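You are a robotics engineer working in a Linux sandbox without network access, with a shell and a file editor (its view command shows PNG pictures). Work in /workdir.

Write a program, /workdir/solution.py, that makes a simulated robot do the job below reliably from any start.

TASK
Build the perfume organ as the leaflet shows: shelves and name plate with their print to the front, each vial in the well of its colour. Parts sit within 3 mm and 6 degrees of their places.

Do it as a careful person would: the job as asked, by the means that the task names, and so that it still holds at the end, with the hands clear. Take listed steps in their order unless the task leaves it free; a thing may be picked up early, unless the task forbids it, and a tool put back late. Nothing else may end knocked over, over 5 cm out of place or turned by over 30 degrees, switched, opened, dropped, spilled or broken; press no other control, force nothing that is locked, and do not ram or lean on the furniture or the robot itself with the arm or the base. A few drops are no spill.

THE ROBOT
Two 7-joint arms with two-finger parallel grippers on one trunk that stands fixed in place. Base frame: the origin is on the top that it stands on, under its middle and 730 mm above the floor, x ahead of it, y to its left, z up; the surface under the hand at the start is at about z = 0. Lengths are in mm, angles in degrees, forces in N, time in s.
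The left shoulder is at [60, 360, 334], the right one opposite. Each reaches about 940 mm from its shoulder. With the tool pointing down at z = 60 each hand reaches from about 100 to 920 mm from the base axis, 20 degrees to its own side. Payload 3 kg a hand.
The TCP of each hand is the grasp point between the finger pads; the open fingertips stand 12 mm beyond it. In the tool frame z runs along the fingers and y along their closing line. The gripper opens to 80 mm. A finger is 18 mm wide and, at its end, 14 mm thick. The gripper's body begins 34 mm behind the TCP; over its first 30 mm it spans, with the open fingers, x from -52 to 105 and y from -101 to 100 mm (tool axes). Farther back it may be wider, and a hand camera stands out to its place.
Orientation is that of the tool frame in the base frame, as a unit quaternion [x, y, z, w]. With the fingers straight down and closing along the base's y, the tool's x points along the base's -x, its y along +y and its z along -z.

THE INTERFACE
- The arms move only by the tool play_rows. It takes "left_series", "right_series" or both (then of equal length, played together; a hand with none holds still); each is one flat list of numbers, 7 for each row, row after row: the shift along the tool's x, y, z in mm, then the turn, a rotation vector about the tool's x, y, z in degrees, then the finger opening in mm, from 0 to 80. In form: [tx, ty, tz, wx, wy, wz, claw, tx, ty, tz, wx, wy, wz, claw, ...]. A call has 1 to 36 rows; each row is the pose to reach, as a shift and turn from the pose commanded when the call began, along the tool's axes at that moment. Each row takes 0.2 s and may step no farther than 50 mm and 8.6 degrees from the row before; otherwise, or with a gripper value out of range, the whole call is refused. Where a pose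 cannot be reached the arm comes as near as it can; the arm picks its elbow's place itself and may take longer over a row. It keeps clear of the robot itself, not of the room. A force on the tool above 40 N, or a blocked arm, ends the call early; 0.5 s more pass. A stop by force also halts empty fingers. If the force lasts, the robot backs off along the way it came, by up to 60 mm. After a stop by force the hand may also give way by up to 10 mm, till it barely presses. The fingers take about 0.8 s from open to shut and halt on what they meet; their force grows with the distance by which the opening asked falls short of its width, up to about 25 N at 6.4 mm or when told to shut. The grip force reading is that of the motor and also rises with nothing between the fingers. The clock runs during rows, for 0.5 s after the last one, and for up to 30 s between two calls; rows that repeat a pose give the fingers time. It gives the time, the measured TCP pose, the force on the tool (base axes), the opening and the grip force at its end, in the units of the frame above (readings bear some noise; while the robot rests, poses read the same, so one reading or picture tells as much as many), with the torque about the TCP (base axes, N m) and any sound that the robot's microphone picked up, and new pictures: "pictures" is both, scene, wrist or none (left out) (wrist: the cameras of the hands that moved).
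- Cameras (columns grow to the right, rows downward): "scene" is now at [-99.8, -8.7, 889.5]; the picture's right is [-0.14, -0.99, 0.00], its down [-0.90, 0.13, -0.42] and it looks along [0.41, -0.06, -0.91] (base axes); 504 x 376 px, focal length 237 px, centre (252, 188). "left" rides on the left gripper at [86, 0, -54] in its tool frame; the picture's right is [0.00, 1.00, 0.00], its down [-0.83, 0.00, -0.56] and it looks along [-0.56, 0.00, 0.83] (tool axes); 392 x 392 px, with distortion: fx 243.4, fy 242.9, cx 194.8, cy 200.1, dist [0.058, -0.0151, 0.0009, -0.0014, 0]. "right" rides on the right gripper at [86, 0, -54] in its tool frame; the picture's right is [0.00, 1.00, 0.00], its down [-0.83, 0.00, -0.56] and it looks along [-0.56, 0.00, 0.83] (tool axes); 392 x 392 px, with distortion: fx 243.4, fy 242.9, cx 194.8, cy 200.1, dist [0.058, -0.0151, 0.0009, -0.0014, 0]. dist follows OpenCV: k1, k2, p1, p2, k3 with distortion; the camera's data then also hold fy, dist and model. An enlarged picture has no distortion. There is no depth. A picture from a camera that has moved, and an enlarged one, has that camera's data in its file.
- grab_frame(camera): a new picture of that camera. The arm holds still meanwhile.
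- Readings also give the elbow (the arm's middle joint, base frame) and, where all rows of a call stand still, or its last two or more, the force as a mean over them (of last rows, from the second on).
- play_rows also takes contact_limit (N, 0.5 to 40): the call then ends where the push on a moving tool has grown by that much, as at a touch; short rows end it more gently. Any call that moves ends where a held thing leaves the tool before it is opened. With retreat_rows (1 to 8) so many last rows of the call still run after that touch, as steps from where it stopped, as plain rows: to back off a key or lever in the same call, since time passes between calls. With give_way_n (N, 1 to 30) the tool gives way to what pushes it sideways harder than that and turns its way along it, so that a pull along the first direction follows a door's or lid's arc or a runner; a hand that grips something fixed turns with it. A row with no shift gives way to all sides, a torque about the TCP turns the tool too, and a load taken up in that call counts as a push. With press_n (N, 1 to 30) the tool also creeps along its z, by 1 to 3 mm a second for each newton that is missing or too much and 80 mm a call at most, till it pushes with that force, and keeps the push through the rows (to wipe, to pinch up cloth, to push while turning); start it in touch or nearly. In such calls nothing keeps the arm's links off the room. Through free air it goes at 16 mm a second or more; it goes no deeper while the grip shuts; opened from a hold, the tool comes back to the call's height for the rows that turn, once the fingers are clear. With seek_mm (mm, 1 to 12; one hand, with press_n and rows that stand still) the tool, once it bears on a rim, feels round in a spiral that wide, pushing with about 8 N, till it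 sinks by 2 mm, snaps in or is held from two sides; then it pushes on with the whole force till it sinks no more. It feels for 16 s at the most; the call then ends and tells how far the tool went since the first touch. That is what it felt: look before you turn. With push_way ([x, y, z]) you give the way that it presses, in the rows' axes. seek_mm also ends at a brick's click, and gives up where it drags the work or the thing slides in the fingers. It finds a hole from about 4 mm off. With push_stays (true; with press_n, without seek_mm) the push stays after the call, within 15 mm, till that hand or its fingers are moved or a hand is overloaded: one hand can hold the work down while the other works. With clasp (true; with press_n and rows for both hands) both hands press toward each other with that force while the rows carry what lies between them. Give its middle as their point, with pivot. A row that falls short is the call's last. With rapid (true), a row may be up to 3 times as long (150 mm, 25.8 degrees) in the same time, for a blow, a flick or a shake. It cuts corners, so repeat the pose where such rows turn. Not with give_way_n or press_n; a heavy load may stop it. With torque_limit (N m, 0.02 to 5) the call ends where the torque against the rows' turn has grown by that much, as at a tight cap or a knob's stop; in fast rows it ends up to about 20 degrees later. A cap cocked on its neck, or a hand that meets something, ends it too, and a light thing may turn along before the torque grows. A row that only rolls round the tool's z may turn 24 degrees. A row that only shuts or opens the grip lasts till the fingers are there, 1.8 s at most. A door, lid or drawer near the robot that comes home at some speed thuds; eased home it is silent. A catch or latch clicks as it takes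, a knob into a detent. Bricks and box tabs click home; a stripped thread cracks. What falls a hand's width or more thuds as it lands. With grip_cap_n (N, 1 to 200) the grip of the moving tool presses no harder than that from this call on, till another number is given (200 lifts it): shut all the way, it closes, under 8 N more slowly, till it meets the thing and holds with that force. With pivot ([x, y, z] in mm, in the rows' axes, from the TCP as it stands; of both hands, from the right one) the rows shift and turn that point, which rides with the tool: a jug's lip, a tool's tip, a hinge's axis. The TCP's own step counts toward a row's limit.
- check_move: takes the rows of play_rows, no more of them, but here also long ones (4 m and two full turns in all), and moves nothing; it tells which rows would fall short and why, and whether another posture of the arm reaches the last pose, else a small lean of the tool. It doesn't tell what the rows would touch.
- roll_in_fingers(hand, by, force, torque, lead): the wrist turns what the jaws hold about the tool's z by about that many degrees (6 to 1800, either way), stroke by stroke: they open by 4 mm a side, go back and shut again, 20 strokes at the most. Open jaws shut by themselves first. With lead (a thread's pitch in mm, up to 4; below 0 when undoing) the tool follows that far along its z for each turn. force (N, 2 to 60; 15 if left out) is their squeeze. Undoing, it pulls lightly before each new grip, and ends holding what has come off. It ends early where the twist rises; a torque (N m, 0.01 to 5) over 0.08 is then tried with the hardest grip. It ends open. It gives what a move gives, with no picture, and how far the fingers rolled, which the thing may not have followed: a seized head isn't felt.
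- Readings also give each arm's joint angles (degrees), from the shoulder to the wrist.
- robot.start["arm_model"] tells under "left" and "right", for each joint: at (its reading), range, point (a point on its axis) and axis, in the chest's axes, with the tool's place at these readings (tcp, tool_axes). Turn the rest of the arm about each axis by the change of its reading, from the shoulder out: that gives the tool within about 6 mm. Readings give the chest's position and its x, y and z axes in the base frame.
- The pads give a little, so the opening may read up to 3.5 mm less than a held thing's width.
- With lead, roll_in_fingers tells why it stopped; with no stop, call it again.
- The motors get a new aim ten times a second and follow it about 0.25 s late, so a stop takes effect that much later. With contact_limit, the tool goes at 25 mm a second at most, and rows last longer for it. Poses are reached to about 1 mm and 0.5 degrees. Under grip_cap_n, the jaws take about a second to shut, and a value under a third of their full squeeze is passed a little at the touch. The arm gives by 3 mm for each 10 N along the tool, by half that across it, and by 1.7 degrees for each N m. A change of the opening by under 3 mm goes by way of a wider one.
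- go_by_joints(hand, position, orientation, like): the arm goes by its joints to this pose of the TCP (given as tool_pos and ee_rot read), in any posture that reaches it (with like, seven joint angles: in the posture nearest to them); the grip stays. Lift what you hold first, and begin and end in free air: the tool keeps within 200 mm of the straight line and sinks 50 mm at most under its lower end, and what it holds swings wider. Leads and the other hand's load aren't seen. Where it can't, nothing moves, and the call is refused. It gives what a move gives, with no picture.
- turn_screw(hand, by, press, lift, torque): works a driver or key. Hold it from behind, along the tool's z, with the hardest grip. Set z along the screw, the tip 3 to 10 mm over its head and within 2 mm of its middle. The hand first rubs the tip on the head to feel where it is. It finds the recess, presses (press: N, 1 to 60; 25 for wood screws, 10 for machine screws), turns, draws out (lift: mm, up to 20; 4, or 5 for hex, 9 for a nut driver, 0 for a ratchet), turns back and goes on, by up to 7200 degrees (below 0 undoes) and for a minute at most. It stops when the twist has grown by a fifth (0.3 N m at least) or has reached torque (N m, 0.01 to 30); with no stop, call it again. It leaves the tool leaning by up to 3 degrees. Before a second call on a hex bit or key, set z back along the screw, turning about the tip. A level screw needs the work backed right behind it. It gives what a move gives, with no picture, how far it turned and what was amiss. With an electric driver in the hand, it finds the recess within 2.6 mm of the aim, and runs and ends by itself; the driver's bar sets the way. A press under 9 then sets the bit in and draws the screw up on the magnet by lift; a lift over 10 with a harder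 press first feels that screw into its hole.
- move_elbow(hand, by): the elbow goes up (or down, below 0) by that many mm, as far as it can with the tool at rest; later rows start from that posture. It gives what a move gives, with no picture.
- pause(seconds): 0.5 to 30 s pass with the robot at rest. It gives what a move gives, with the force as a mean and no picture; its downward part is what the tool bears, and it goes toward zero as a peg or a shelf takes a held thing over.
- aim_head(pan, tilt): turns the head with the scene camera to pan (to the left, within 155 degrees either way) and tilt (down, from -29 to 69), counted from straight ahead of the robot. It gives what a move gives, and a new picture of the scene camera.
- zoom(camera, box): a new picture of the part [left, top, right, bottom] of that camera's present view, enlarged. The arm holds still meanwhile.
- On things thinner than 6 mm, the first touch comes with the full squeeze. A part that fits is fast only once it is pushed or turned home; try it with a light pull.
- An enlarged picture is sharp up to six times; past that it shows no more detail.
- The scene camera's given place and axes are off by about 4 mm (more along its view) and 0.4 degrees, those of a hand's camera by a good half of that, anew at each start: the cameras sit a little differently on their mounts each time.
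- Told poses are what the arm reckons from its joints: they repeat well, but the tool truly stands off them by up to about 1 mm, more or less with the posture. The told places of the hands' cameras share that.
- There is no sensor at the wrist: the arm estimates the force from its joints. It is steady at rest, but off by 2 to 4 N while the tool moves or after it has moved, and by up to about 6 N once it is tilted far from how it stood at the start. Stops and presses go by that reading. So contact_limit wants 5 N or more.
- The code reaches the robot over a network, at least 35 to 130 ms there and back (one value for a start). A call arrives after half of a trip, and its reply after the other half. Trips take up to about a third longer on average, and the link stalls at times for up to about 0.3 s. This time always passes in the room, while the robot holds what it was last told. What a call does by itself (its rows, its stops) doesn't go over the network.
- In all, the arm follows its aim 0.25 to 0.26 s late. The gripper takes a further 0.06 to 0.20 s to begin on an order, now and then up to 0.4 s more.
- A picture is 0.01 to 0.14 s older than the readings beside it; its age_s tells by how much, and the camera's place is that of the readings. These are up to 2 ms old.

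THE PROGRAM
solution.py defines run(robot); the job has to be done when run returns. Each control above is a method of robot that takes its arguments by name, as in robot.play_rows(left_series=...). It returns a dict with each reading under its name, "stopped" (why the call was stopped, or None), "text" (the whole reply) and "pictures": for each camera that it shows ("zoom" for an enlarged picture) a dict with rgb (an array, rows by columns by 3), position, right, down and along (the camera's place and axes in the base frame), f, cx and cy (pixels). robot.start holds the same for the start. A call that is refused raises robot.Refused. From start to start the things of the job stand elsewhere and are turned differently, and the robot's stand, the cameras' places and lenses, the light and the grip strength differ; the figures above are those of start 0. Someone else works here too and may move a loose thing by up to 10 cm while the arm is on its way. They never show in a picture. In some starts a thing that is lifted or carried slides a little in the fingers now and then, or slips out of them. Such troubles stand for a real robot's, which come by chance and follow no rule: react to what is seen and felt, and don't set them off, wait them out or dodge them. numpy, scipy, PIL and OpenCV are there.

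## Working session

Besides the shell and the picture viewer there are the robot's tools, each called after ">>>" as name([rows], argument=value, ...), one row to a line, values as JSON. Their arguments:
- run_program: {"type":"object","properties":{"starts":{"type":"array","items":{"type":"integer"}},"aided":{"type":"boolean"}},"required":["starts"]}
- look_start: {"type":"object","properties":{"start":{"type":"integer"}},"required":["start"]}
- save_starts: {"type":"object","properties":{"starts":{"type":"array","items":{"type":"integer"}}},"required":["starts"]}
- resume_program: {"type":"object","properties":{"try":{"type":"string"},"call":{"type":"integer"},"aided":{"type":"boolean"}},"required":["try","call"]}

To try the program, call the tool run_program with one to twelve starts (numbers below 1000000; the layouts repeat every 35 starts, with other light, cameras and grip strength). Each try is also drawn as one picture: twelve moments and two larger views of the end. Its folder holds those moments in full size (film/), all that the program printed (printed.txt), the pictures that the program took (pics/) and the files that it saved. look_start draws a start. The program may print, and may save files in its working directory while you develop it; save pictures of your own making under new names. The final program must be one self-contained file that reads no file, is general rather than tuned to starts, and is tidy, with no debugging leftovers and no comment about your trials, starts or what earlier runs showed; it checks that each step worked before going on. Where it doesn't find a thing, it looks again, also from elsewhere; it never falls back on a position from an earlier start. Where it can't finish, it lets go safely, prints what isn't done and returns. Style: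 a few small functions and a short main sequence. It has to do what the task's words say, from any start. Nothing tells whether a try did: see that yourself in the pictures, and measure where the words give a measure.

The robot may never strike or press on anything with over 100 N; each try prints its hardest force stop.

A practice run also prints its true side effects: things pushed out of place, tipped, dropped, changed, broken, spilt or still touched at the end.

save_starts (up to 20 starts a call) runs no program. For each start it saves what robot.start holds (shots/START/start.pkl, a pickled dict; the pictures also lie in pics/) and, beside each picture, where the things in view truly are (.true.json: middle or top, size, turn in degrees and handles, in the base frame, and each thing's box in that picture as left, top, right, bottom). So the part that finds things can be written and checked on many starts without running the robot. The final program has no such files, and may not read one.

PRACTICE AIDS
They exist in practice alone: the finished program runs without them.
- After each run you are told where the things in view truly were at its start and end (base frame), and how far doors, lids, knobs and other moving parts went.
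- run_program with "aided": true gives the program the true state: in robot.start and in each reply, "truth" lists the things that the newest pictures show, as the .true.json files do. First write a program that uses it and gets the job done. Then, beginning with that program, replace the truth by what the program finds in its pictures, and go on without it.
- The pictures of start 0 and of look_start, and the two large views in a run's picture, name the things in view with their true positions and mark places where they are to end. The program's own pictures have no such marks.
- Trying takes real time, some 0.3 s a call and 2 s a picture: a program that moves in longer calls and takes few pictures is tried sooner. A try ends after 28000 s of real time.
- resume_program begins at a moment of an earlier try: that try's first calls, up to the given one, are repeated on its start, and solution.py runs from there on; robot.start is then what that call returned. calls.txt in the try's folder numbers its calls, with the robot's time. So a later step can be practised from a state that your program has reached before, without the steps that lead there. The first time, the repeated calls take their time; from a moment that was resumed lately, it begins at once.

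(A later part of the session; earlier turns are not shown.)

```bash
cd /workdir; cat src/a_geometry.py src/b_kit.py src/c_fit.py
```

```text
"""Builds the perfume organ in the order of its leaflet.

Every part is a small solid model. It is found in the head camera's pictures by colour and outline, fitted
to the edges in a hand camera's pictures, carried to its place, and looked at again once it is let go.
Poses are 4 x 4 matrices; lengths are in mm and angles in degrees.
"""
import itertools
from dataclasses import dataclass, field, replace
from functools import cached_property, lru_cache

import cv2
import numpy as np
from scipy.ndimage import gaussian_filter1d, maximum_filter1d
from scipy.spatial import cKDTree
from scipy.spatial.transform import Rotation


# ---------------------------------------------------------------- poses

def shift(x=0.0, y=0.0, z=0.0):
    pose = np.eye(4)
    pose[:3, 3] = x, y, z
    return pose


def turn(x=0.0, y=0.0, z=0.0):
    pose = np.eye(4)
    pose[:3, :3] = Rotation.from_rotvec([x, y, z], degrees=True).as_matrix()
    return pose


def step(six):
    return shift(*six[:3]) @ turn(*six[3:])


def inv(pose):
    return np.linalg.inv(pose)


def between(a, b):
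    """The shift and rotation vector that lead from pose a to pose b, in a's axes."""
    d = inv(a) @ b
    return np.r_[d[:3, 3], Rotation.from_matrix(d[:3, :3]).as_rotvec(degrees=True)]


def carry(pose, points):
    return points @ pose[:3, :3].T + pose[:3, 3]


def norm(v):
    return np.linalg.norm(v, axis=-1)


def unit(v):
    return v / np.maximum(norm(v), 1e-9)[..., None]


def heading(pose):
    return np.degrees(np.arctan2(pose[1, 0], pose[0, 0]))


def wrap(angle):
    return (angle + 180) % 360 - 180


def downward(yaw):
    """The tool pointing down, its camera on the side that yaw tells."""
    return turn(z=yaw) @ turn(x=180)


def straight(a, b, pitch=30.0, twist=7.0):
    """The poses on the straight way from a to b, a left out."""
    six = between(a, b)
    n = int(max(norm(six[:3]) / pitch, norm(six[3:]) / twist) + 0.999)
    return [a @ step(six * k / n) for k in range(1, n + 1)]


# ---------------------------------------------------------------- solids

def line(a, b, pitch=3.0):
    """Edge samples along a line: rows of point and direction."""
    a, b = np.array(a, float), np.array(b, float)
    n = max(2, int(norm(b - a) / pitch))
    share = (np.arange(n)[:, None] + 0.75) / (n + 0.5)
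    return np.hstack([a + share * (b - a), np.tile(unit(b - a), (n, 1))])


def loop(corners, pitch=3.0):
    return np.vstack([line(a, b, pitch) for a, b in zip(corners, np.roll(corners, -1, 0))])


def rectangle(x, y, z, half_x, half_y):
    return np.array([[x + i * half_x, y + j * half_y, z] for i, j in ((-1, -1), (1, -1), (1, 1), (-1, 1))])


def prism(corners, along, pitch=3.0):
    corners = np.array(corners, float)
    return np.vstack([loop(corners, pitch), loop(corners + along, pitch)]
                     + [line(c, c + along, pitch) for c in corners])


def circle(x, y, z, radius, n=24):
    a = np.arange(n) * 2 * np.pi / n
    c, s, o = np.cos(a), np.sin(a), np.zeros(n)
    return np.c_[x + radius * c, y + radius * s, z + o, -s, c, o]


class Shape:
    """Boxes (x0, x1, y0, y1, z0, z1) and upright rods (x, y, radius, z0, z1), with the edges that show on
    them and spots (point, normal, colour) that tell their colours."""

    def __init__(self, boxes=(), rods=(), edges=(), spots=()):
        self.boxes = np.array(boxes, float).reshape(-1, 3, 2)
        self.rods = np.array(rods, float).reshape(-1, 5)
        self.edges = np.vstack([np.zeros((0, 6)), *edges])
        self.spots = np.vstack([np.zeros((0, 9)), *spots])
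        around = [[[x - r, x + r], [y - r, y + r], [z0, z1]] for x, y, r, z0, z1 in self.rods]
        self.blocks = np.vstack([self.boxes, np.reshape(around, (-1, 3, 2))])
        self.corners = np.array([c for b in self.blocks for c in itertools.product(*b)])
        self.middle = (self.corners.min(0) + self.corners.max(0)) / 2

    @cached_property
    def wire(self):
        """Points along the edges of the solid's boxes and round its rods."""
        cages = [prism(rectangle(*b[:2].mean(1), b[2, 0], *np.ptp(b[:2], axis=1) / 2), (0, 0, np.ptp(b[2])), 6.0)
                 for b in self.boxes]
        rings = [circle(x, y, z, r, 16) for x, y, r, z0, z1 in self.rods for z in np.linspace(z0, z1, 4)]
        return np.vstack(cages + rings)[:, :3]

    def distance(self, points):
        """How far points lie outside the solid; below zero inside."""
        x, y, z = np.moveaxis(points, -1, 0)
        d = np.full(x.shape, np.inf)
        for (x0, x1), (y0, y1), (z0, z1) in self.boxes:
            d = np.minimum(d, np.max([x0 - x, x - x1, y0 - y, y - y1, z0 - z, z - z1], 0))
        for x0, y0, r, z0, z1 in self.rods:
            d = np.minimum(d, np.max([np.hypot(x - x0, y - y0) - r, z0 - z, z - z1], 0))
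        return d

    def outline(self, eye):
        """The edges, with the flanks of the rods as they show from the eye."""
        flanks = []
        for x, y, r, z0, z1 in self.rods:
            way = np.arctan2(eye[1] - y, eye[0] - x)
            half = np.arccos(min(1.0, r / np.hypot(eye[0] - x, eye[1] - y)))
            for a in (way - half, way + half):
                foot = x + r * np.cos(a), y + r * np.sin(a)
                flanks.append(line((*foot, z0 + 1), (*foot, z1 - 1), 2.0))
        return np.vstack([self.edges, *flanks])


def clearance(shape, pose, solids, enough=30.0):
    """The least gap between a solid and the other solids (shape, pose)."""
    least, box = enough, carry(pose, shape.corners)
    for other, place in solids:
        other_box = carry(place, other.corners)
        if max(*(box.min(0) - other_box.max(0)), *(other_box.min(0) - box.max(0))) < least:
            seen_from_other = inv(place) @ pose
            least = min(least, other.distance(carry(seen_from_other, shape.wire)).min(),
                        shape.distance(carry(inv(seen_from_other), other.wire)).min())
    return least


# ---------------------------------------------------------------- the kit
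# A part's frame: the origin under its middle, x to the right as seen from the front, y to the back, z up.

BASE_TOP, SLOT_FLOOR, SIDE_X, SIDE_Y, PLATE_Y, PLATE_FLOOR = 16.0, 6.0, 95.0, 16.0, -72.0, 7.0
STEP_Y, STEP_Z, PEG = (44.0, 0.0, -44.0), (82.0, 54.0, 26.0), 14.0
SHELF_TOP, WELL_X, WELL_FLOOR = 16.0, (-56.0, 0.0, 56.0), 6.0
VIAL_TOP, PLATE_TOP, TRAY_TOP = 68.0, 34.0, 12.0
LEAFLET = {"cream": ("yellow", "orange", "green"), "rose": ("pink", "purple", "white"),
           "teal": ("black", "red", "blue")}
COLOURS = {  # CIE Lab of a face that looks up, where the table is a grey of 170
    "table": (70, 0, 0), "tray": (59, 4, 15),
    "wood": (55, 6, 24), "walnut": (36, 4, 5), "slot": (14, 1, 1), "gold": (69, 2, 42), "enamel": (18, -4, 5),
    "cream": (82, -1, 11), "rose": (65, 19, 2), "teal": (39, -12, 2), "glass": (20, 9, 9),
    "yellow": (76, -2, 62), "orange": (55, 30, 47), "green": (57, -37, 30), "pink": (55, 42, -4), "white": (87, -1, 0),
    "purple": (38, 30, -36), "black": (22, 1, -1), "red": (46, 44, 25), "blue": (40, 11, -42)}
UP, DOWN, FRONT, BACK = (0, 0, 1), (0, 0, -1), (0, -1, 0), (0, 1, 0)


def patch(colour, normal, xs, ys, zs):
    return np.array([[*point, *normal, *COLOURS[colour]] for point in itertools.product(xs, ys, zs)])


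def belt(colour, radius, zs):
    return np.vstack([patch(colour, (x / radius, y / radius, 0), [x], [y], zs) for x, y in circle(0, 0, 0, radius, 8)[:, :2]])


def upright(x, y, z, half_x, half_z):
    return rectangle(x, z, y, half_x, half_z)[:, [0, 2, 1]]


def base_shape():
    slots = [rectangle(x, SIDE_Y, BASE_TOP, 4.5, 66.45) for x in (-SIDE_X, SIDE_X)]
    slots.append(rectangle(0, PLATE_Y, BASE_TOP, 70.45, 3.45))
    return Shape(boxes=[(-115, 115, -92, 92, 0, BASE_TOP)],
                 edges=[prism(rectangle(0, 0, 0, 114.9, 91.9), (0, 0, BASE_TOP), 5.0), *map(loop, slots)],
                 spots=[patch("walnut", UP, (0, -108, -55, 55, 108), (0, -85, 85), [BASE_TOP]),
                        patch("slot", UP, (-SIDE_X, SIDE_X), (-40, 16, 72), [BASE_TOP]),
                        patch("slot", UP, (-60, -20, 20, 60), [PLATE_Y], [BASE_TOP])])


def side_shape():
    steps = list(zip(STEP_Y, STEP_Z))
    profile = [(-4, -66, 0), (-4, 66, 0)] + [(-4, y + d, z) for y, z in steps for d in (22, -22)]
    return Shape(boxes=[(-4, 4, y - 22, 66, 0, z) for y, z in steps],
                 rods=[(0, y, 3.5, z, z + PEG - 2.5) for y, z in steps], edges=[prism(profile, (8, 0, 0), 2.5)],
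                 spots=[patch("wood", UP, [0], (y - 14, y + 14), [z]) for y, z in steps]
                 + [patch("wood", (x / 4, 0, 0), [x], [y], (15, z - 5)) for y, z in steps for x in (-4, 4)])


def shelf_shape(colour):
    rims = [circle(x, 0, SHELF_TOP, 14.3) for x in WELL_X]
    rims += [circle(x, 0, z, 4.25, 12) for x in (-SIDE_X, SIDE_X) for z in (0.5, SHELF_TOP)]
    prints = [loop(upright(x, -21, 7.85, 22.1, 5.1), 4.0) for x in WELL_X]
    wells = list(zip(WELL_X, LEAFLET[colour]))
    return Shape(boxes=[(-108, 108, -21, 21, 0.5, SHELF_TOP)],
                 edges=[prism(rectangle(0, 0, 0.5, 108, 21), (0, 0, SHELF_TOP - 0.5), 4.0), *rims, *prints],
                 spots=[patch(colour, UP, (28, -28, -80, 80, -103, 103), (-14, 14), [SHELF_TOP]),
                        patch(colour, DOWN, (0, -56, 56, -80, 80), (0, -14, 14), [0.5]), patch(colour, BACK, WELL_X, [21], [8])]
                 + [patch(hue, FRONT, [x], [-21], [8]) for x, hue in wells]
                 + [patch(hue, UP, [x], [0], [SHELF_TOP - 5]) for x, hue in wells])


def vial_shape(colour):
    rings = ((1.2, 13.35), (9, 13.7), (43, 13.7), (52.2, 10.55), (67, 10.55), (VIAL_TOP, 9.5))
    return Shape(rods=[(0, 0, 13.7, 1, 44), (0, 0, 10.55, 52.2, 67)], edges=[circle(0, 0, z, r, 32) for z, r in rings],
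                 spots=[patch(colour, UP, (-4.5, 4.5), (-4.5, 4.5), [VIAL_TOP]), belt(colour, 10.55, [60]),
                        belt(colour, 13.7, [36]), belt("glass", 13.0, [46.5])])


def plate_shape():
    ends = [line((x, -2, PLATE_TOP), (x, 2, PLATE_TOP), 0.6) for x in (-69.8, 69.8)]
    xs, frame = (0, -64, -43, -21, 21, 43, 64), loop(upright(0, -3, 22, 68.3, 10.7))
    return Shape(boxes=[(-70, 70, -3, 3, 0, PLATE_TOP)],
                 edges=[prism(rectangle(0, 0, 0, 69.8, 2.85), (0, 0, PLATE_TOP), 2.0), *ends, frame[frame[:, 2] > 12]],
                 spots=[patch("gold", UP, xs, [0], [PLATE_TOP]), patch("gold", BACK, xs, [3], [22]),
                        patch("enamel", FRONT, xs, [-3], (15, 28.5))])


# ---------------------------------------------------------------- fitting a solid to the edges in pictures

def sample(image, pixels):
    at = (pixels - 0.5).astype(np.float32).reshape(len(pixels), -1, 2)
    return cv2.remap(image, at, None, cv2.INTER_LINEAR, borderMode=cv2.BORDER_REPLICATE).reshape(*pixels.shape[:-1], -1)


class View:
    """A picture without distortion and the pose of its camera (x right, y down, z along)."""

    def __init__(self, picture):
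        self.rgb = picture["rgb"].astype(np.float32)
        self.f, self.centre = picture["f"], np.array([picture["cx"], picture["cy"]])
        self.size = np.array(self.rgb.shape[1::-1])
        self.pose = shift(*picture["position"])
        self.pose[:3, :3] = Rotation.from_matrix(np.array([picture[k] for k in ("right", "down", "along")]).T).as_matrix()

    @property
    def eye(self):
        return self.pose[:3, 3]

    def pixels(self, points):
        p = (points - self.eye) @ self.pose[:3, :3]
        return self.f * p[..., :2] / np.maximum(p[..., 2:], 1.0) + self.centre

    def shows(self, pixels, margin=3):
        return ((pixels > margin) & (pixels < self.size - margin)).all(-1)


class Camera:
    def __init__(self, robot, name, picture):
        self.robot, self.name, self.whole = robot, name, View(picture)

    def enlarge(self, pose, points, margin=14):
        """A new picture of the part of the view that holds the points, the camera being at that pose."""
        self.whole.pose, size = pose, self.whole.size
        pixels = np.clip(self.whole.pixels(points), 0, size)
        half = size * np.clip(((np.ptp(pixels, axis=0) / 2 + margin) / size).max(), 1 / 12, 0.5)
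        middle = np.clip((pixels.min(0) + pixels.max(0)) / 2, half, size - half)
        reply = self.robot.zoom(camera=self.name, box=[float(v) for v in (*(middle - half), *(middle + half))])
        return View(dict(reply["pictures"]["zoom"], position=pose[:3, 3]))


def spread(shifts, turns):
    """The covariance of a pose whose shifts and turns are in doubt by that much."""
    return np.diag(np.r_[np.ones(3) * shifts, np.ones(3) * turns] ** 2)


def in_sight(points, eye, solids):
    """Which points no solid (shape, pose) hides from the eye."""
    rays = points[:, None] + unit(eye - points)[:, None] * np.r_[1.2, 2.5:20:2.5, 20:220:4.0][:, None]
    seen = np.ones(len(points), bool)
    for shape, pose in solids:
        local = carry(inv(pose), rays)
        near = ((local > shape.corners.min(0)) & (local < shape.corners.max(0))).all(-1)
        near &= norm(rays - points[:, None]) < norm(eye - points)[:, None] - 25
        seen[np.nonzero(near)[0][shape.distance(local[near]) < -0.05]] = False
    return seen


def telling_edges(shape, pose, view, solids):
    """The solid's edge samples that show in the view on their own: their places on it, pixels and directions."""
    outline = shape.outline(carry(inv(pose), view.eye))
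    points = carry(pose, outline[:, :3])
    keep = view.shows(view.pixels(points))
    keep[keep] = in_sight(points[keep], view.eye, [(shape, pose), *solids])
    outline, points = outline[keep], points[keep]
    at = view.pixels(points)
    along = unit(view.pixels(points + 0.1 * outline[:, 3:] @ pose[:3, :3].T) - at)
    pitch = 2.7 * view.f / norm(points - view.eye)
    pairs = cKDTree(at).query_pairs(3.5 + pitch.max(initial=0), output_type="ndarray")
    i, j = np.vstack([pairs, pairs[:, ::-1]]).T
    lengthwise, across = (np.abs(((at[j] - at[i]) * way).sum(1)) for way in (along[i], along[i, ::-1] * [1, -1]))
    abreast = (lengthwise < pitch[i]) & (np.abs((along[i] * along[j]).sum(1)) > 0.98) & (norm(points[j] - points[i]) > 4)
    keep = points[:, 2] > min(TRAY_TOP + 0.5, carry(pose, shape.corners)[:, 2].max() - 3)
    keep[i[abreast & (across > 0.8) & (across < 3.5)]] = False
    return outline[keep, :3], at[keep], along[keep]


class Scan:
    """The contrast across each edge sample of a solid, and how the samples move with its pose."""

    def __init__(self, shape, pose, view, solids, reach_mm):
        self.local, self.at, along = telling_edges(shape, pose, view, solids)
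        self.view, self.across = view, along[:, ::-1] * [1, -1]
        self.scale = view.f / norm(carry(pose, shape.middle) - view.eye)
        self.reach = int(np.clip(reach_mm * self.scale, 5, 90))
        about = shift(*shape.middle)
        self.slopes = np.array([self.moved(pose @ about @ step(1e-2 * e) @ inv(about)) for e in np.eye(6)]).T * 1e2
        if len(self.at):
            offsets = np.arange(-self.reach, self.reach + 1)[:, None, None] * self.across[:, None, None]
            strip = sample(view.rgb, self.at[:, None, None] + offsets + np.arange(-2, 3)[:, None] * along[:, None, None])
            self.change = norm(gaussian_filter1d(strip.mean(2), 1.0, axis=1, order=1))
            self.contrast = self.change / (self.change + 1.5 + 0.03 * gaussian_filter1d(strip.mean((2, 3)), 2.0, axis=1))

    def moved(self, pose):
        return ((self.view.pixels(carry(pose, self.local)) - self.at) * self.across).sum(1)

    def agreement(self, sixes, blur):
        """The summed contrast under the samples for each of many small steps of the pose."""
        spread = gaussian_filter1d(maximum_filter1d(self.contrast, 2 * int(blur) + 1, axis=1), max(blur, 0.5), axis=1)
        index = np.clip(np.rint(sixes @ self.slopes.T).astype(int) + self.reach, 0, 2 * self.reach)
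        return spread[np.arange(len(spread)), index].sum(1)

    def nearest_edges(self):
        """Offset (px) and contrast of the best edge close to each sample."""
        c, rows = self.change, np.arange(len(self.change))
        peak = (c[:, 1:-1] >= c[:, :-2]) & (c[:, 1:-1] > c[:, 2:])
        offsets = np.arange(1 - self.reach, self.reach)
        k = np.argmax(peak * self.contrast[:, 1:-1] / (1 + (offsets / 3.0) ** 2), 1) + 1
        a, b, d = c[rows, k - 1], c[rows, k], c[rows, k + 1]
        return k - self.reach + 0.5 * (a - d) / np.minimum(a - 2 * b + d, -1e-6), self.contrast[rows, k] * peak[rows, k - 1]


def fit(shape, guess, views, doubt, solids=()):
    """The pose near the guess at which the solid's edges lie on those in the views, and the share of them that do.
    doubt is the covariance of the guess, in the solid's axes about its middle."""
    about = shift(*shape.middle)
    rng = np.random.default_rng(0)
    sigma = np.sqrt(np.diag(doubt))
    reach = 2.5 * (sigma[:3].max() + np.radians(sigma[3:].max()) * norm(shape.corners - shape.middle).max())
    scans = [s for s in (Scan(shape, guess, v, solids, reach) for v in views) if len(s.at)]
    if sum(len(s.at) for s in scans) < 12:
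        return guess, 0.0
    trust = np.linalg.inv(doubt)
    six, cloud = np.zeros(6), doubt * 1.5
    for _ in range(7):
        sixes = np.vstack([six, rng.multivariate_normal(six, cloud, 1500)])
        blurs = [0.25 * np.sqrt(np.mean((s.slopes @ cloud * s.slopes).sum(1))) for s in scans]
        score = sum(s.agreement(sixes, b) for s, b in zip(scans, blurs)) - 0.5 * (sixes @ trust * sixes).sum(1)
        best = sixes[np.argsort(-score)[:40]]
        six, cloud = best[:10].mean(0), np.cov(best.T) + cloud * 0.02
    for tolerance in (2.5, 1.5, 1.0):
        pose = guess @ about @ step(six) @ inv(about)
        scans = [s for s in (Scan(shape, pose, v, solids, 0) for v in views) if len(s.at)]
        if not scans:
            return guess, 0.0
        slopes = np.vstack([s.slopes for s in scans])
        offsets, contrast = np.hstack([s.nearest_edges() for s in scans])
        change = np.zeros(6)
        for _ in range(8):
            miss = offsets - slopes @ change
            weight = contrast ** 2 / (1 + (miss / tolerance) ** 2) ** 2
            change = np.linalg.solve(slopes.T * weight @ slopes + trust, slopes.T * weight @ offsets - trust @ six)
        six = six + change
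    close = np.abs(miss) < 1.0 + 0.25 * np.mean([s.scale for s in scans])
    return guess @ about @ step(six) @ inv(about), float(np.mean(close & (contrast > 0.3)))
```

```bash
cd /workdir; cat src/e_arm.py src/f_parts.py
```

```text
# ---------------------------------------------------------------- the arms

WRIST, LENS = np.array([[0, 0, -220], [86, 0, -54]])  # in the tool's frame


class Trouble(Exception):
    """A step did not go as planned."""


@lru_cache(maxsize=None)
def hand_shape(gap):
    """The hand in the tool's frame, with its fingers, body, motor, camera and wrist."""
    g = gap / 2
    finger = [(-9, 9, g, g + 14.5, -6, 12), (-10, 10, g + 5, g + 20, -14, -6), (-10.5, 10.5, g + 5, g + 26, -34, -14)]
    other = [(x0, x1, -y1, -y0, z0, z1) for x0, x1, y0, y1, z0, z1 in finger]
    return Shape(boxes=finger + other + [(-19, 19, -95, 95, -45, -34), (-22, 22, -101, 101, -110, -45),
                                         (-52, -22, -17, 17, -82, -45), (72, 108, -22, 22, -84, -48),
                                         (22, 80, -12, 12, -105, -65)], rods=[(0, 0, 46, -300, -95)])


def pad_shape(gap):
    """Those edges of the two finger pads that show sharply in the hand's camera."""
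    edges = [((8.9, 1, 9.3), (8.9, 8.5, 9.3)), ((8.9, 9.5, 8.3), (8.9, 9.5, -5.8)), ((8.9, 8.5, -5.8), (8.9, 0, -5.8)),
             ((8.9, 0, -5.8), (-8.9, 0, -5.8)), ((-8.9, 0, -5.8), (-8.9, 7.5, -5.8))]
    return Shape(boxes=[(-8.8, 8.8, y, y + 9, -5.7, 9) for y in (-gap / 2 - 9, gap / 2)],
                 edges=[line(*(np.array(e) + [0, gap / 2, 0]) * [1, s, 1], 0.6) for e in edges for s in (-1, 1)])


class Chain:
    """The joints of an arm, to tell beforehand how freely it reaches a pose."""

    def __init__(self, start, name):
        model = start["arm_model"][name]
        self.at = np.radians(model["at"])
        self.low, self.high = np.radians(model["range"]).T
        self.points, self.axes = np.add(model["point"], start["chest position"]), unit(np.array(model["axis"]))
        self.tool = shift(*np.add(model["tcp"], start["chest position"]))
        self.tool[:3, :3] = np.transpose(model["tool_axes"])

    def forward(self, joints):
        """The tool's pose and how it moves with each joint."""
        links = [np.eye(4)]
        for point, spin in zip(self.points, Rotation.from_rotvec(self.axes * (joints - self.at)[:, None]).as_matrix()):
            link = shift(*(point - spin @ point))
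            link[:3, :3] = spin
            links.append(links[-1] @ link)
        pose, links = links[-1] @ self.tool, np.array(links[:-1])
        points, axes = (np.einsum("kij,kj->ki", links[:, :3, :3], v) for v in (self.points, self.axes))
        return pose, np.vstack([np.cross(axes, pose[:3, 3] - points - links[:, :3, 3]).T / 300, axes.T])

    def solve(self, goal, joints, rounds):
        """The joints for the goal, and how far (degrees) they stay from their limits; below zero if out of reach."""
        for k in range(rounds):
            pose, slopes = self.forward(joints)
            miss = np.r_[(goal - pose)[:3, 3] / 300, Rotation.from_matrix(goal[:3, :3] @ pose[:3, :3].T).as_rotvec()]
            back = slopes.T @ np.linalg.inv(slopes @ slopes.T + 1e-4 * np.eye(6))
            urge = 0.02 / np.maximum(self.high - joints, 0.05) ** 2 - 0.02 / np.maximum(joints - self.low, 0.05) ** 2
            urge = np.clip(urge + joints * [0, 0, 0.1, 0, 0.2, 0, 0], -0.2, 0.2) * (k < rounds - 3)
            change = back @ miss - urge + back @ slopes @ urge
            joints = np.clip(joints + change / max(1, 2 * np.abs(change).max()), self.low, self.high)
        margin = np.degrees(np.minimum(joints - self.low, self.high - joints).min())
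        return joints, margin if norm(miss) < 0.005 else -300 * norm(miss)

    def ease_at(self, goal):
        """The joints' margin at the goal and on the way up from it."""
        x, y, _ = goal[:3, 3] - self.points[0]
        seeds = [np.r_[np.arctan2(y, x) * self.axes[0, 2], np.radians([10, 0, 130, 0, 40, roll])] for roll in (-150, 60)]
        joints, ease = max((self.solve(goal, seed, 24) for seed in seeds), key=lambda found: found[1])
        return min(ease, self.solve(shift(z=85) @ goal, joints, 12)[1]) if ease > 0 else ease

    def ease_along(self, poses, joints):
        least = np.inf
        for pose in poses:
            joints, margin = self.solve(pose, joints, 6)
            if (least := min(least, margin)) < 0:
                break
        return least

    def arc(self, a, b, laps):
        """Poses from a to b, the wrist going round the shoulder and the tool turning so many laps more than it has to."""
        (ra, wa), (rb, wb) = ((np.hypot(x, y), np.arctan2(y, x)) for x, y, _ in (carry(p, WRIST) - self.points[0] for p in (a, b)))
        yaw = wrap(heading(b) - heading(a)) + 360 * laps
        lean = between(a, turn(z=-yaw) @ b)[3:]
        n = int(max(norm([ra - rb, max(ra, rb) * (wa - wb), (a - b)[2, 3]]) / 38, (abs(yaw) + norm(lean)) / 7.5)) + 1
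        poses = []
        for t in np.arange(1, n + 1) / n:
            r, w, ahead, _, z = np.r_[ra, wa, a[:3, 3]] * (1 - t) + np.r_[rb, wb, b[:3, 3]] * t
            pose = turn(z=yaw * t) @ a @ turn(*lean * t)
            x, y, _ = self.points[0] + [r * np.cos(w), r * np.sin(w), 0] - pose[:3, :3] @ WRIST
            pose[:3, 3] = min(x, max(ahead, 450)), y, z
            poses += straight([a, *poses][-1], pose, 48, 8.3)
        return poses or [b]


class Arm:
    def __init__(self, robot, name):
        self.robot, self.name, self.chain = robot, name, Chain(robot.start, name)
        self.opening, self.load = 80.0, None
        self.read(robot.start)
        self.aim = self.pose
        self.camera = Camera(robot, name, robot.start["pictures"][name])
        self.mount = inv(self.pose) @ self.camera.whole.pose
        self.shoulder = self.chain.points[0]
        self.outward = np.sign(self.shoulder[1])

    @property
    def rest(self):
        """Where the hand is out of the head camera's way; with a load it stays over the table."""
        if not self.load:
            return shift(220, 800 * self.outward, 420) @ downward(180 + 60 * self.outward)
        x, y, _ = self.aim[:3, 3] - self.shoulder
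        pose = turn(z=-np.degrees(np.arctan2(y, x))) @ self.aim
        pose[:3, 3] = 470 - pose[0, :3] @ WRIST / 2, 380 * self.outward, 230
        return pose

    @property
    def holds(self):
        return bool(self.load) and abs(self.gap - self.load.grip.width) < 3.8

    @property
    def solid(self):
        return hand_shape(self.gap), self.pose

    def read(self, reply):
        self.pose = shift(*reply[self.name + "_tool_pos"])
        self.pose[:3, :3] = Rotation.from_quat(reply[self.name + "_ee_rot"]).as_matrix()
        self.gap, self.force = reply[self.name + "_finger_gap"], np.array(reply[self.name + "_ft_force"])
        self.joints = np.radians(reply[self.name + "_joint angles"])
        if self.load:
            self.load.part.pose = self.pose @ self.load.hold

    def rows(self, poses):
        series, last = [], np.zeros(3)
        for pose in poses:
            six = between(self.aim, pose)
            last = min((six[3:] + 360 * k * unit(six[3:]) for k in (-1, 0, 1)), key=lambda spin: norm(spin - last))
            series += [*six[:3], *last, self.opening]
        return {self.name + "_series": [float(v) for v in series]}

    def play(self, poses, opening=None, **options):
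        """Runs through the poses; returns why it stopped early, if it did."""
        self.opening = self.opening if opening is None else opening
        while poses:
            n = len(list(itertools.takewhile(lambda p: norm(between(self.aim, p)[3:]) < 160, poses[:36])))
            reply = self.robot.play_rows(**self.rows(poses[:n]), **options)
            self.read(reply)
            miss = between(poses[n - 1], self.pose)
            if reply["stopped"] or norm(miss) > 25:
                self.aim = self.pose
                return reply["stopped"] or f"the {self.name} arm falls short"
            self.aim, poses = poses[n - 1] @ step(miss * (0.5 if norm(miss) < 1.5 else 1.0)), poses[n:]
        return None

    def follow(self, poses, **options):
        if why := self.play(poses, **options):
            raise Trouble(why)

    def glide(self, goal, pitch=30.0, **options):
        return self.play(straight(self.aim, goal, pitch, pitch / 4.3) + [goal], **options)

    def grip(self, opening):
        self.play([self.aim] * 2, opening)

    def reaches(self, poses):
        poses = poses[:-1][::len(poses) // 30 + 1] + poses[-1:]
        return "every row is in reach" in self.robot.check_move(**self.rows(poses))["text"]

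    def look(self, points):
        """A picture of the points. The camera's axes are told more finely than the tool's, so they are kept."""
        self.read(self.robot.pause(seconds=0.5))
        view = self.camera.enlarge(self.pose @ self.mount, points)
        self.pose[:3, :3] = view.pose[:3, :3] @ self.mount[:3, :3].T
        view.pose = self.pose @ self.mount
        return view

    def calibrate(self):
        """Finds where the camera truly sits on the hand, from where the finger pads show."""
        self.grip(70.0)
        pads = pad_shape(self.gap)
        views = [self.look(carry(self.pose, corners * 1.1)) for corners in np.split(pads.corners, 2)]
        fits = [fit(pads, self.pose @ shift(*off), views, spread(2.5, (0.4, 0.03, 0.03)))
                for off in itertools.product((-4.5, 0, 4.5), repeat=3)]
        seen, share = max(fits, key=lambda found: found[1] - norm((found[0] - self.pose)[:3, 3]) / 80)
        if share > 0.5:
            self.mount[:3, 3] -= between(self.pose, seen)[:3]

    def swing(self, goal):
        """Goes there by its joints, on a way that the robot picks."""
        self.read(self.robot.go_by_joints(hand=self.name, position=goal[:3, 3].tolist(), like=np.degrees(self.chain.at).tolist(),
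                                          orientation=Rotation.from_matrix(goal[:3, :3]).as_quat().tolist()))
        self.aim = self.pose

    def raise_elbow(self):
        self.read(self.robot.move_elbow(hand=self.name, by=300))
        self.aim = self.pose


# ---------------------------------------------------------------- the parts, their places and how to hold them

@dataclass(eq=False)
class Grip:
    pose: np.ndarray  # of the tool, in the part's frame
    width: float
    opening: float
    cost: float = 0.0
    corner: np.ndarray = None  # of the part, that enters a slot first; x points out of the part
    righting: float = 0.0  # the share of a part's tilt that the closing fingers take away
    homing: bool = True  # whether it serves to put the part in its place, or only to move it elsewhere
    flat: np.ndarray = field(default_factory=shift)  # how the part lies when it is taken so

    @property
    def hand(self):
        return hand_shape(self.opening), self.pose

    def stance(self, pose):
        """The part's pose once the fingers have closed on it."""
        roll = np.degrees(np.arctan2(pose[2, 1], pose[2, 2]))
        return pose @ shift(z=SHELF_TOP / 2) @ turn(x=-roll * self.righting) @ shift(z=-SHELF_TOP / 2)

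    def upon(self, pose):
        return self.stance(pose) @ self.pose


@dataclass(eq=False)
class Part:
    name: str
    shape: Shape
    place: np.ndarray  # in the base's frame
    grips: list = ()
    rests_on: tuple = ()
    depth: float = 0.0  # how far it sinks into or onto what it rests on before it is let go
    entry: tuple = (0, 0, 0, 0, 0, 0)  # where it is let go, seen from its place
    slant: tuple = (0, 0)  # of its way down, which keeps it off its neighbours and its place in sight
    rests: list = ()  # how it may lie about, the usual way first
    roll: float = 1.5  # how far it may then be tipped about its x
    lookalikes: list = ()  # the moves by which its outline may be mistaken
    pose: np.ndarray = None
    done: bool = False
    attempts: tuple = ()  # the arms and grips that have failed to get it
    mirages: tuple = ()  # the poses at which a close look has not found it
    placed_with: tuple = None  # the arm and the grip, for as long as it is taken to be in its place

    @property
    def solid(self):
        return self.shape, self.pose

    @property
    def corners(self):
        return carry(self.pose, self.shape.corners)

    @property
    def seat(self):
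        """Its place, as the things that it rests on stand now."""
        seats = [under.pose @ inv(under.place) @ self.place for under in self.rests_on]
        if len(seats) == 1:
            return seats[0]
        a, b = (carry(seat, np.array([x, 0, 0])) for seat, x in zip(seats, (-SIDE_X, SIDE_X)))
        return shift(*(a + b) / 2) @ turn(z=np.degrees(np.arctan2(*(b - a)[1::-1])))

    @property
    def goal(self):
        return self.seat @ step(self.entry)

    def above(self, height):
        return shift(z=height) @ self.goal @ shift(*np.multiply(self.slant, height - self.depth - 3))

    @property
    def seated(self):
        miss = between(*(pose @ shift(*self.shape.middle) for pose in (self.seat, self.pose)))
        return norm(miss[:3]) < 3 and norm(miss[3:6 if len(self.shape.boxes) else 5]) < 6

    @property
    def leans(self):
        """Whether it is the name plate and has stayed tipped in its slot."""
        x, y, z = between(*(pose @ shift(z=PLATE_TOP) for pose in (self.seat, self.pose)))[:3]
        return any(self.entry) and abs(x) < 2 and 1.6 < np.hypot(y, z) < 9


@dataclass(eq=False)
class Load:
    part: Part
    grip: Grip
    tries: int = 0

    @property
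    def hold(self):
        """The part's pose in the tool's frame."""
        return inv(self.grip.pose)


OVERTURNED = shift(z=SHELF_TOP) @ turn(x=180)
TOPPLED, FLAT_VIAL = [turn(x=90), turn(x=-90)], [turn(y=90) @ turn(z=90)]
FLAT_SIDE = [flat @ turn(z=90) for flat in TOPPLED]
LEANS = (0, -20, 20, -40, 40)


def lifting_grips(flats, points, width, thickness, leans=LEANS[:3], yaws=(0, 180)):
    """Across a part that has fallen over in one of those ways, at these points."""
    return [Grip(shift(*point) @ inv(flat) @ shift(z=14 - thickness / 2 + abs(lean) / 9) @ downward(yaw) @ turn(y=lean),
                 width, width + 12, 8 + k + abs(lean) / 8, homing=False, flat=flat)
            for flat in flats for k, point in enumerate(points) for yaw in yaws for lean in leans]


def base_grips():
    """The open fingertips just short of one of its edges, to push it; the hand upright or leaning over it."""
    return [Grip(turn(z=edge) @ shift(half + off, aside, height) @ turn(y=-lean) @ downward(yaw), 80, 80, lean / 15)
            for edge, half in ((0, 115), (90, 92), (180, 115), (270, 92)) for aside in (0, -30, 30, -60, 60)
            for off, height, lean in ((14, 19, 0), (10, 22, 23), (8, 22, 40)) for yaw in (0, 180)]


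def side_grips():
    """By the faces of its top step."""
    return [Grip(shift(0, 33, STEP_Z[0] - 7) @ downward(yaw) @ turn(y=lean), 8, 24, cost + abs(lean) / 8,
                 shift(y=66) @ turn(z=90)) for yaw, cost in ((90, 0), (-90, 2)) for lean in (0, -20, 20, 35, 50)] \
        + lifting_grips(FLAT_SIDE, [(0, -14, STEP_Z[1] / 2)], STEP_Z[1], 8)


def shelf_grips():
    """With a finger in each of two wells; or across the shelf, which then hides its place from the camera."""
    return [Grip(shift(x, 0, SHELF_TOP + 3) @ downward(yaw), 27.4, 41.5, cost)
            for x in (-28, 28) for yaw, cost in ((-90, 0), (90, 2))] \
        + [Grip(shift(x, 0, SHELF_TOP + 2) @ downward(yaw) @ turn(y=lean), 42, 54, 6 + abs(lean) / 8 + abs(x) / 15,
                righting=0.6, homing=False)
           for x in (0, -45, 45, -85, 85) for yaw in (0, 180) for lean in LEANS + (52,) * (x * (yaw - 90) > 5000)] \
        + lifting_grips([turn(x=180)], [(x, 0, SHELF_TOP / 2) for x in (0, -60, 60)], 42, SHELF_TOP) \
        + lifting_grips(TOPPLED, [(x, 0, SHELF_TOP / 2) for x in (-82, 82)], 15.5, 0)


def vial_grips():
    """By its cap; if it lies, across its body or cap, or from end to end."""
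    return [Grip(shift(z=VIAL_TOP - 5) @ downward(yaw) @ turn(y=lean), 21, 34, abs(lean) / 5 + abs(aside) ** 0.5)
            for lean in (0, 25, 45) for aside in (0, -20, 20, -55, 55, 90) for yaw in (aside - 90, aside + 90)] \
        + lifting_grips(FLAT_VIAL, [(0, 0, z) for z in (22, 11, 34)], 27.4, 27.4, LEANS) \
        + lifting_grips(FLAT_VIAL, [(0, 0, 61)], 21, 27.4, LEANS) \
        + lifting_grips(FLAT_VIAL, [(x, y, VIAL_TOP / 2) for x, y in ((0, 0), (0, 10), (6, 10), (-6, 10))],
                        VIAL_TOP, 27.4, LEANS, (-90, 90))


def plate_grips():
    """By one end, with the hand leaning out past the vials."""
    return [Grip(end @ shift(-4, 0, PLATE_TOP + 2) @ downward(180) @ turn(y=34), 6, 16, 0, end)
            for end in (turn(z=yaw) @ shift(x=70) for yaw in (0, 180))] \
        + lifting_grips(TOPPLED, [(x, 0, PLATE_TOP / 2) for x in (-20, 20)], PLATE_TOP, 6)


def make_kit():
    """The parts in the leaflet's order. The name plate is let go half in and tipped forward, and slides home."""
    slopes = [shift(z=z) @ turn(y=pitch) for z, pitch in ((8, 0), (40, 16), (40, -16))]
    leaning = [shift(z=14) @ turn(y=lean) for lean in (-15, 15)]
    base = Part("base", base_shape(), np.eye(4), base_grips(), rests=[np.eye(4)], done=True)
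    sides = [Part(f"{name} side", side_shape(), shift(x, SIDE_Y, SLOT_FLOOR), side_grips(), (base,), 10,
                  slant=(-np.sign(x) / 2, 0), rests=[shift(z=4), shift(z=16), *leaning, *shift(z=14) @ FLAT_SIDE],
                  lookalikes=[turn(z=180)])
             for name, x in (("left", -SIDE_X), ("right", SIDE_X))]
    shelves = [Part(f"{colour} shelf", shelf_shape(colour), shift(0, SIDE_Y + y, SLOT_FLOOR + z), shelf_grips(), sides, PEG,
                    slant=(0, -0.35), rests=[*slopes, shift(z=24), *slopes @ OVERTURNED, *shift(z=27) @ TOPPLED], roll=10,
                    lookalikes=[shift(WELL_X[0]), shift(WELL_X[2]), OVERTURNED])
               for colour, y, z in zip(LEAFLET, STEP_Y, STEP_Z)]
    vials = [Part(f"{colour} vial", vial_shape(colour), shelf.place @ shift(x, 0, WELL_FLOOR), vial_grips(), (shelf,), 10,
                  rests=[shift(z=8)] + [shift(z=z) @ way for z in (16, 50, 78, 106) for way in (shift(z=-2), shift(z=9) @ FLAT_VIAL[0])])
             for shelf, colours in zip(shelves, LEAFLET.values()) for colour, x in zip(colours, WELL_X)]
    plate = Part("name plate", plate_shape(), shift(0, PLATE_Y, PLATE_FLOOR), plate_grips(), (base,), 4,
                 entry=(0, 0.2, 5, 12, 0, 0), rests=[shift(z=4), *shift(z=12) @ TOPPLED])
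    return [base, *sides, *shelves, *vials, plate]


def joined(parts):
    """One solid of parts that sit at their places."""
    shapes = [(part.shape, part.place[:3, 3]) for part in parts]
    return Shape(np.vstack([s.boxes + at[:, None] for s, at in shapes]),
                 np.vstack([s.rods + [x, y, 0, z, z] for s, (x, y, z) in shapes]),
                 [s.edges + np.pad(at, (0, 3)) for s, at in shapes], [s.spots + np.pad(at, (0, 6)) for s, at in shapes])


def level(pose):
    return shift(*pose[:3, 3]) @ turn(z=heading(pose))
```

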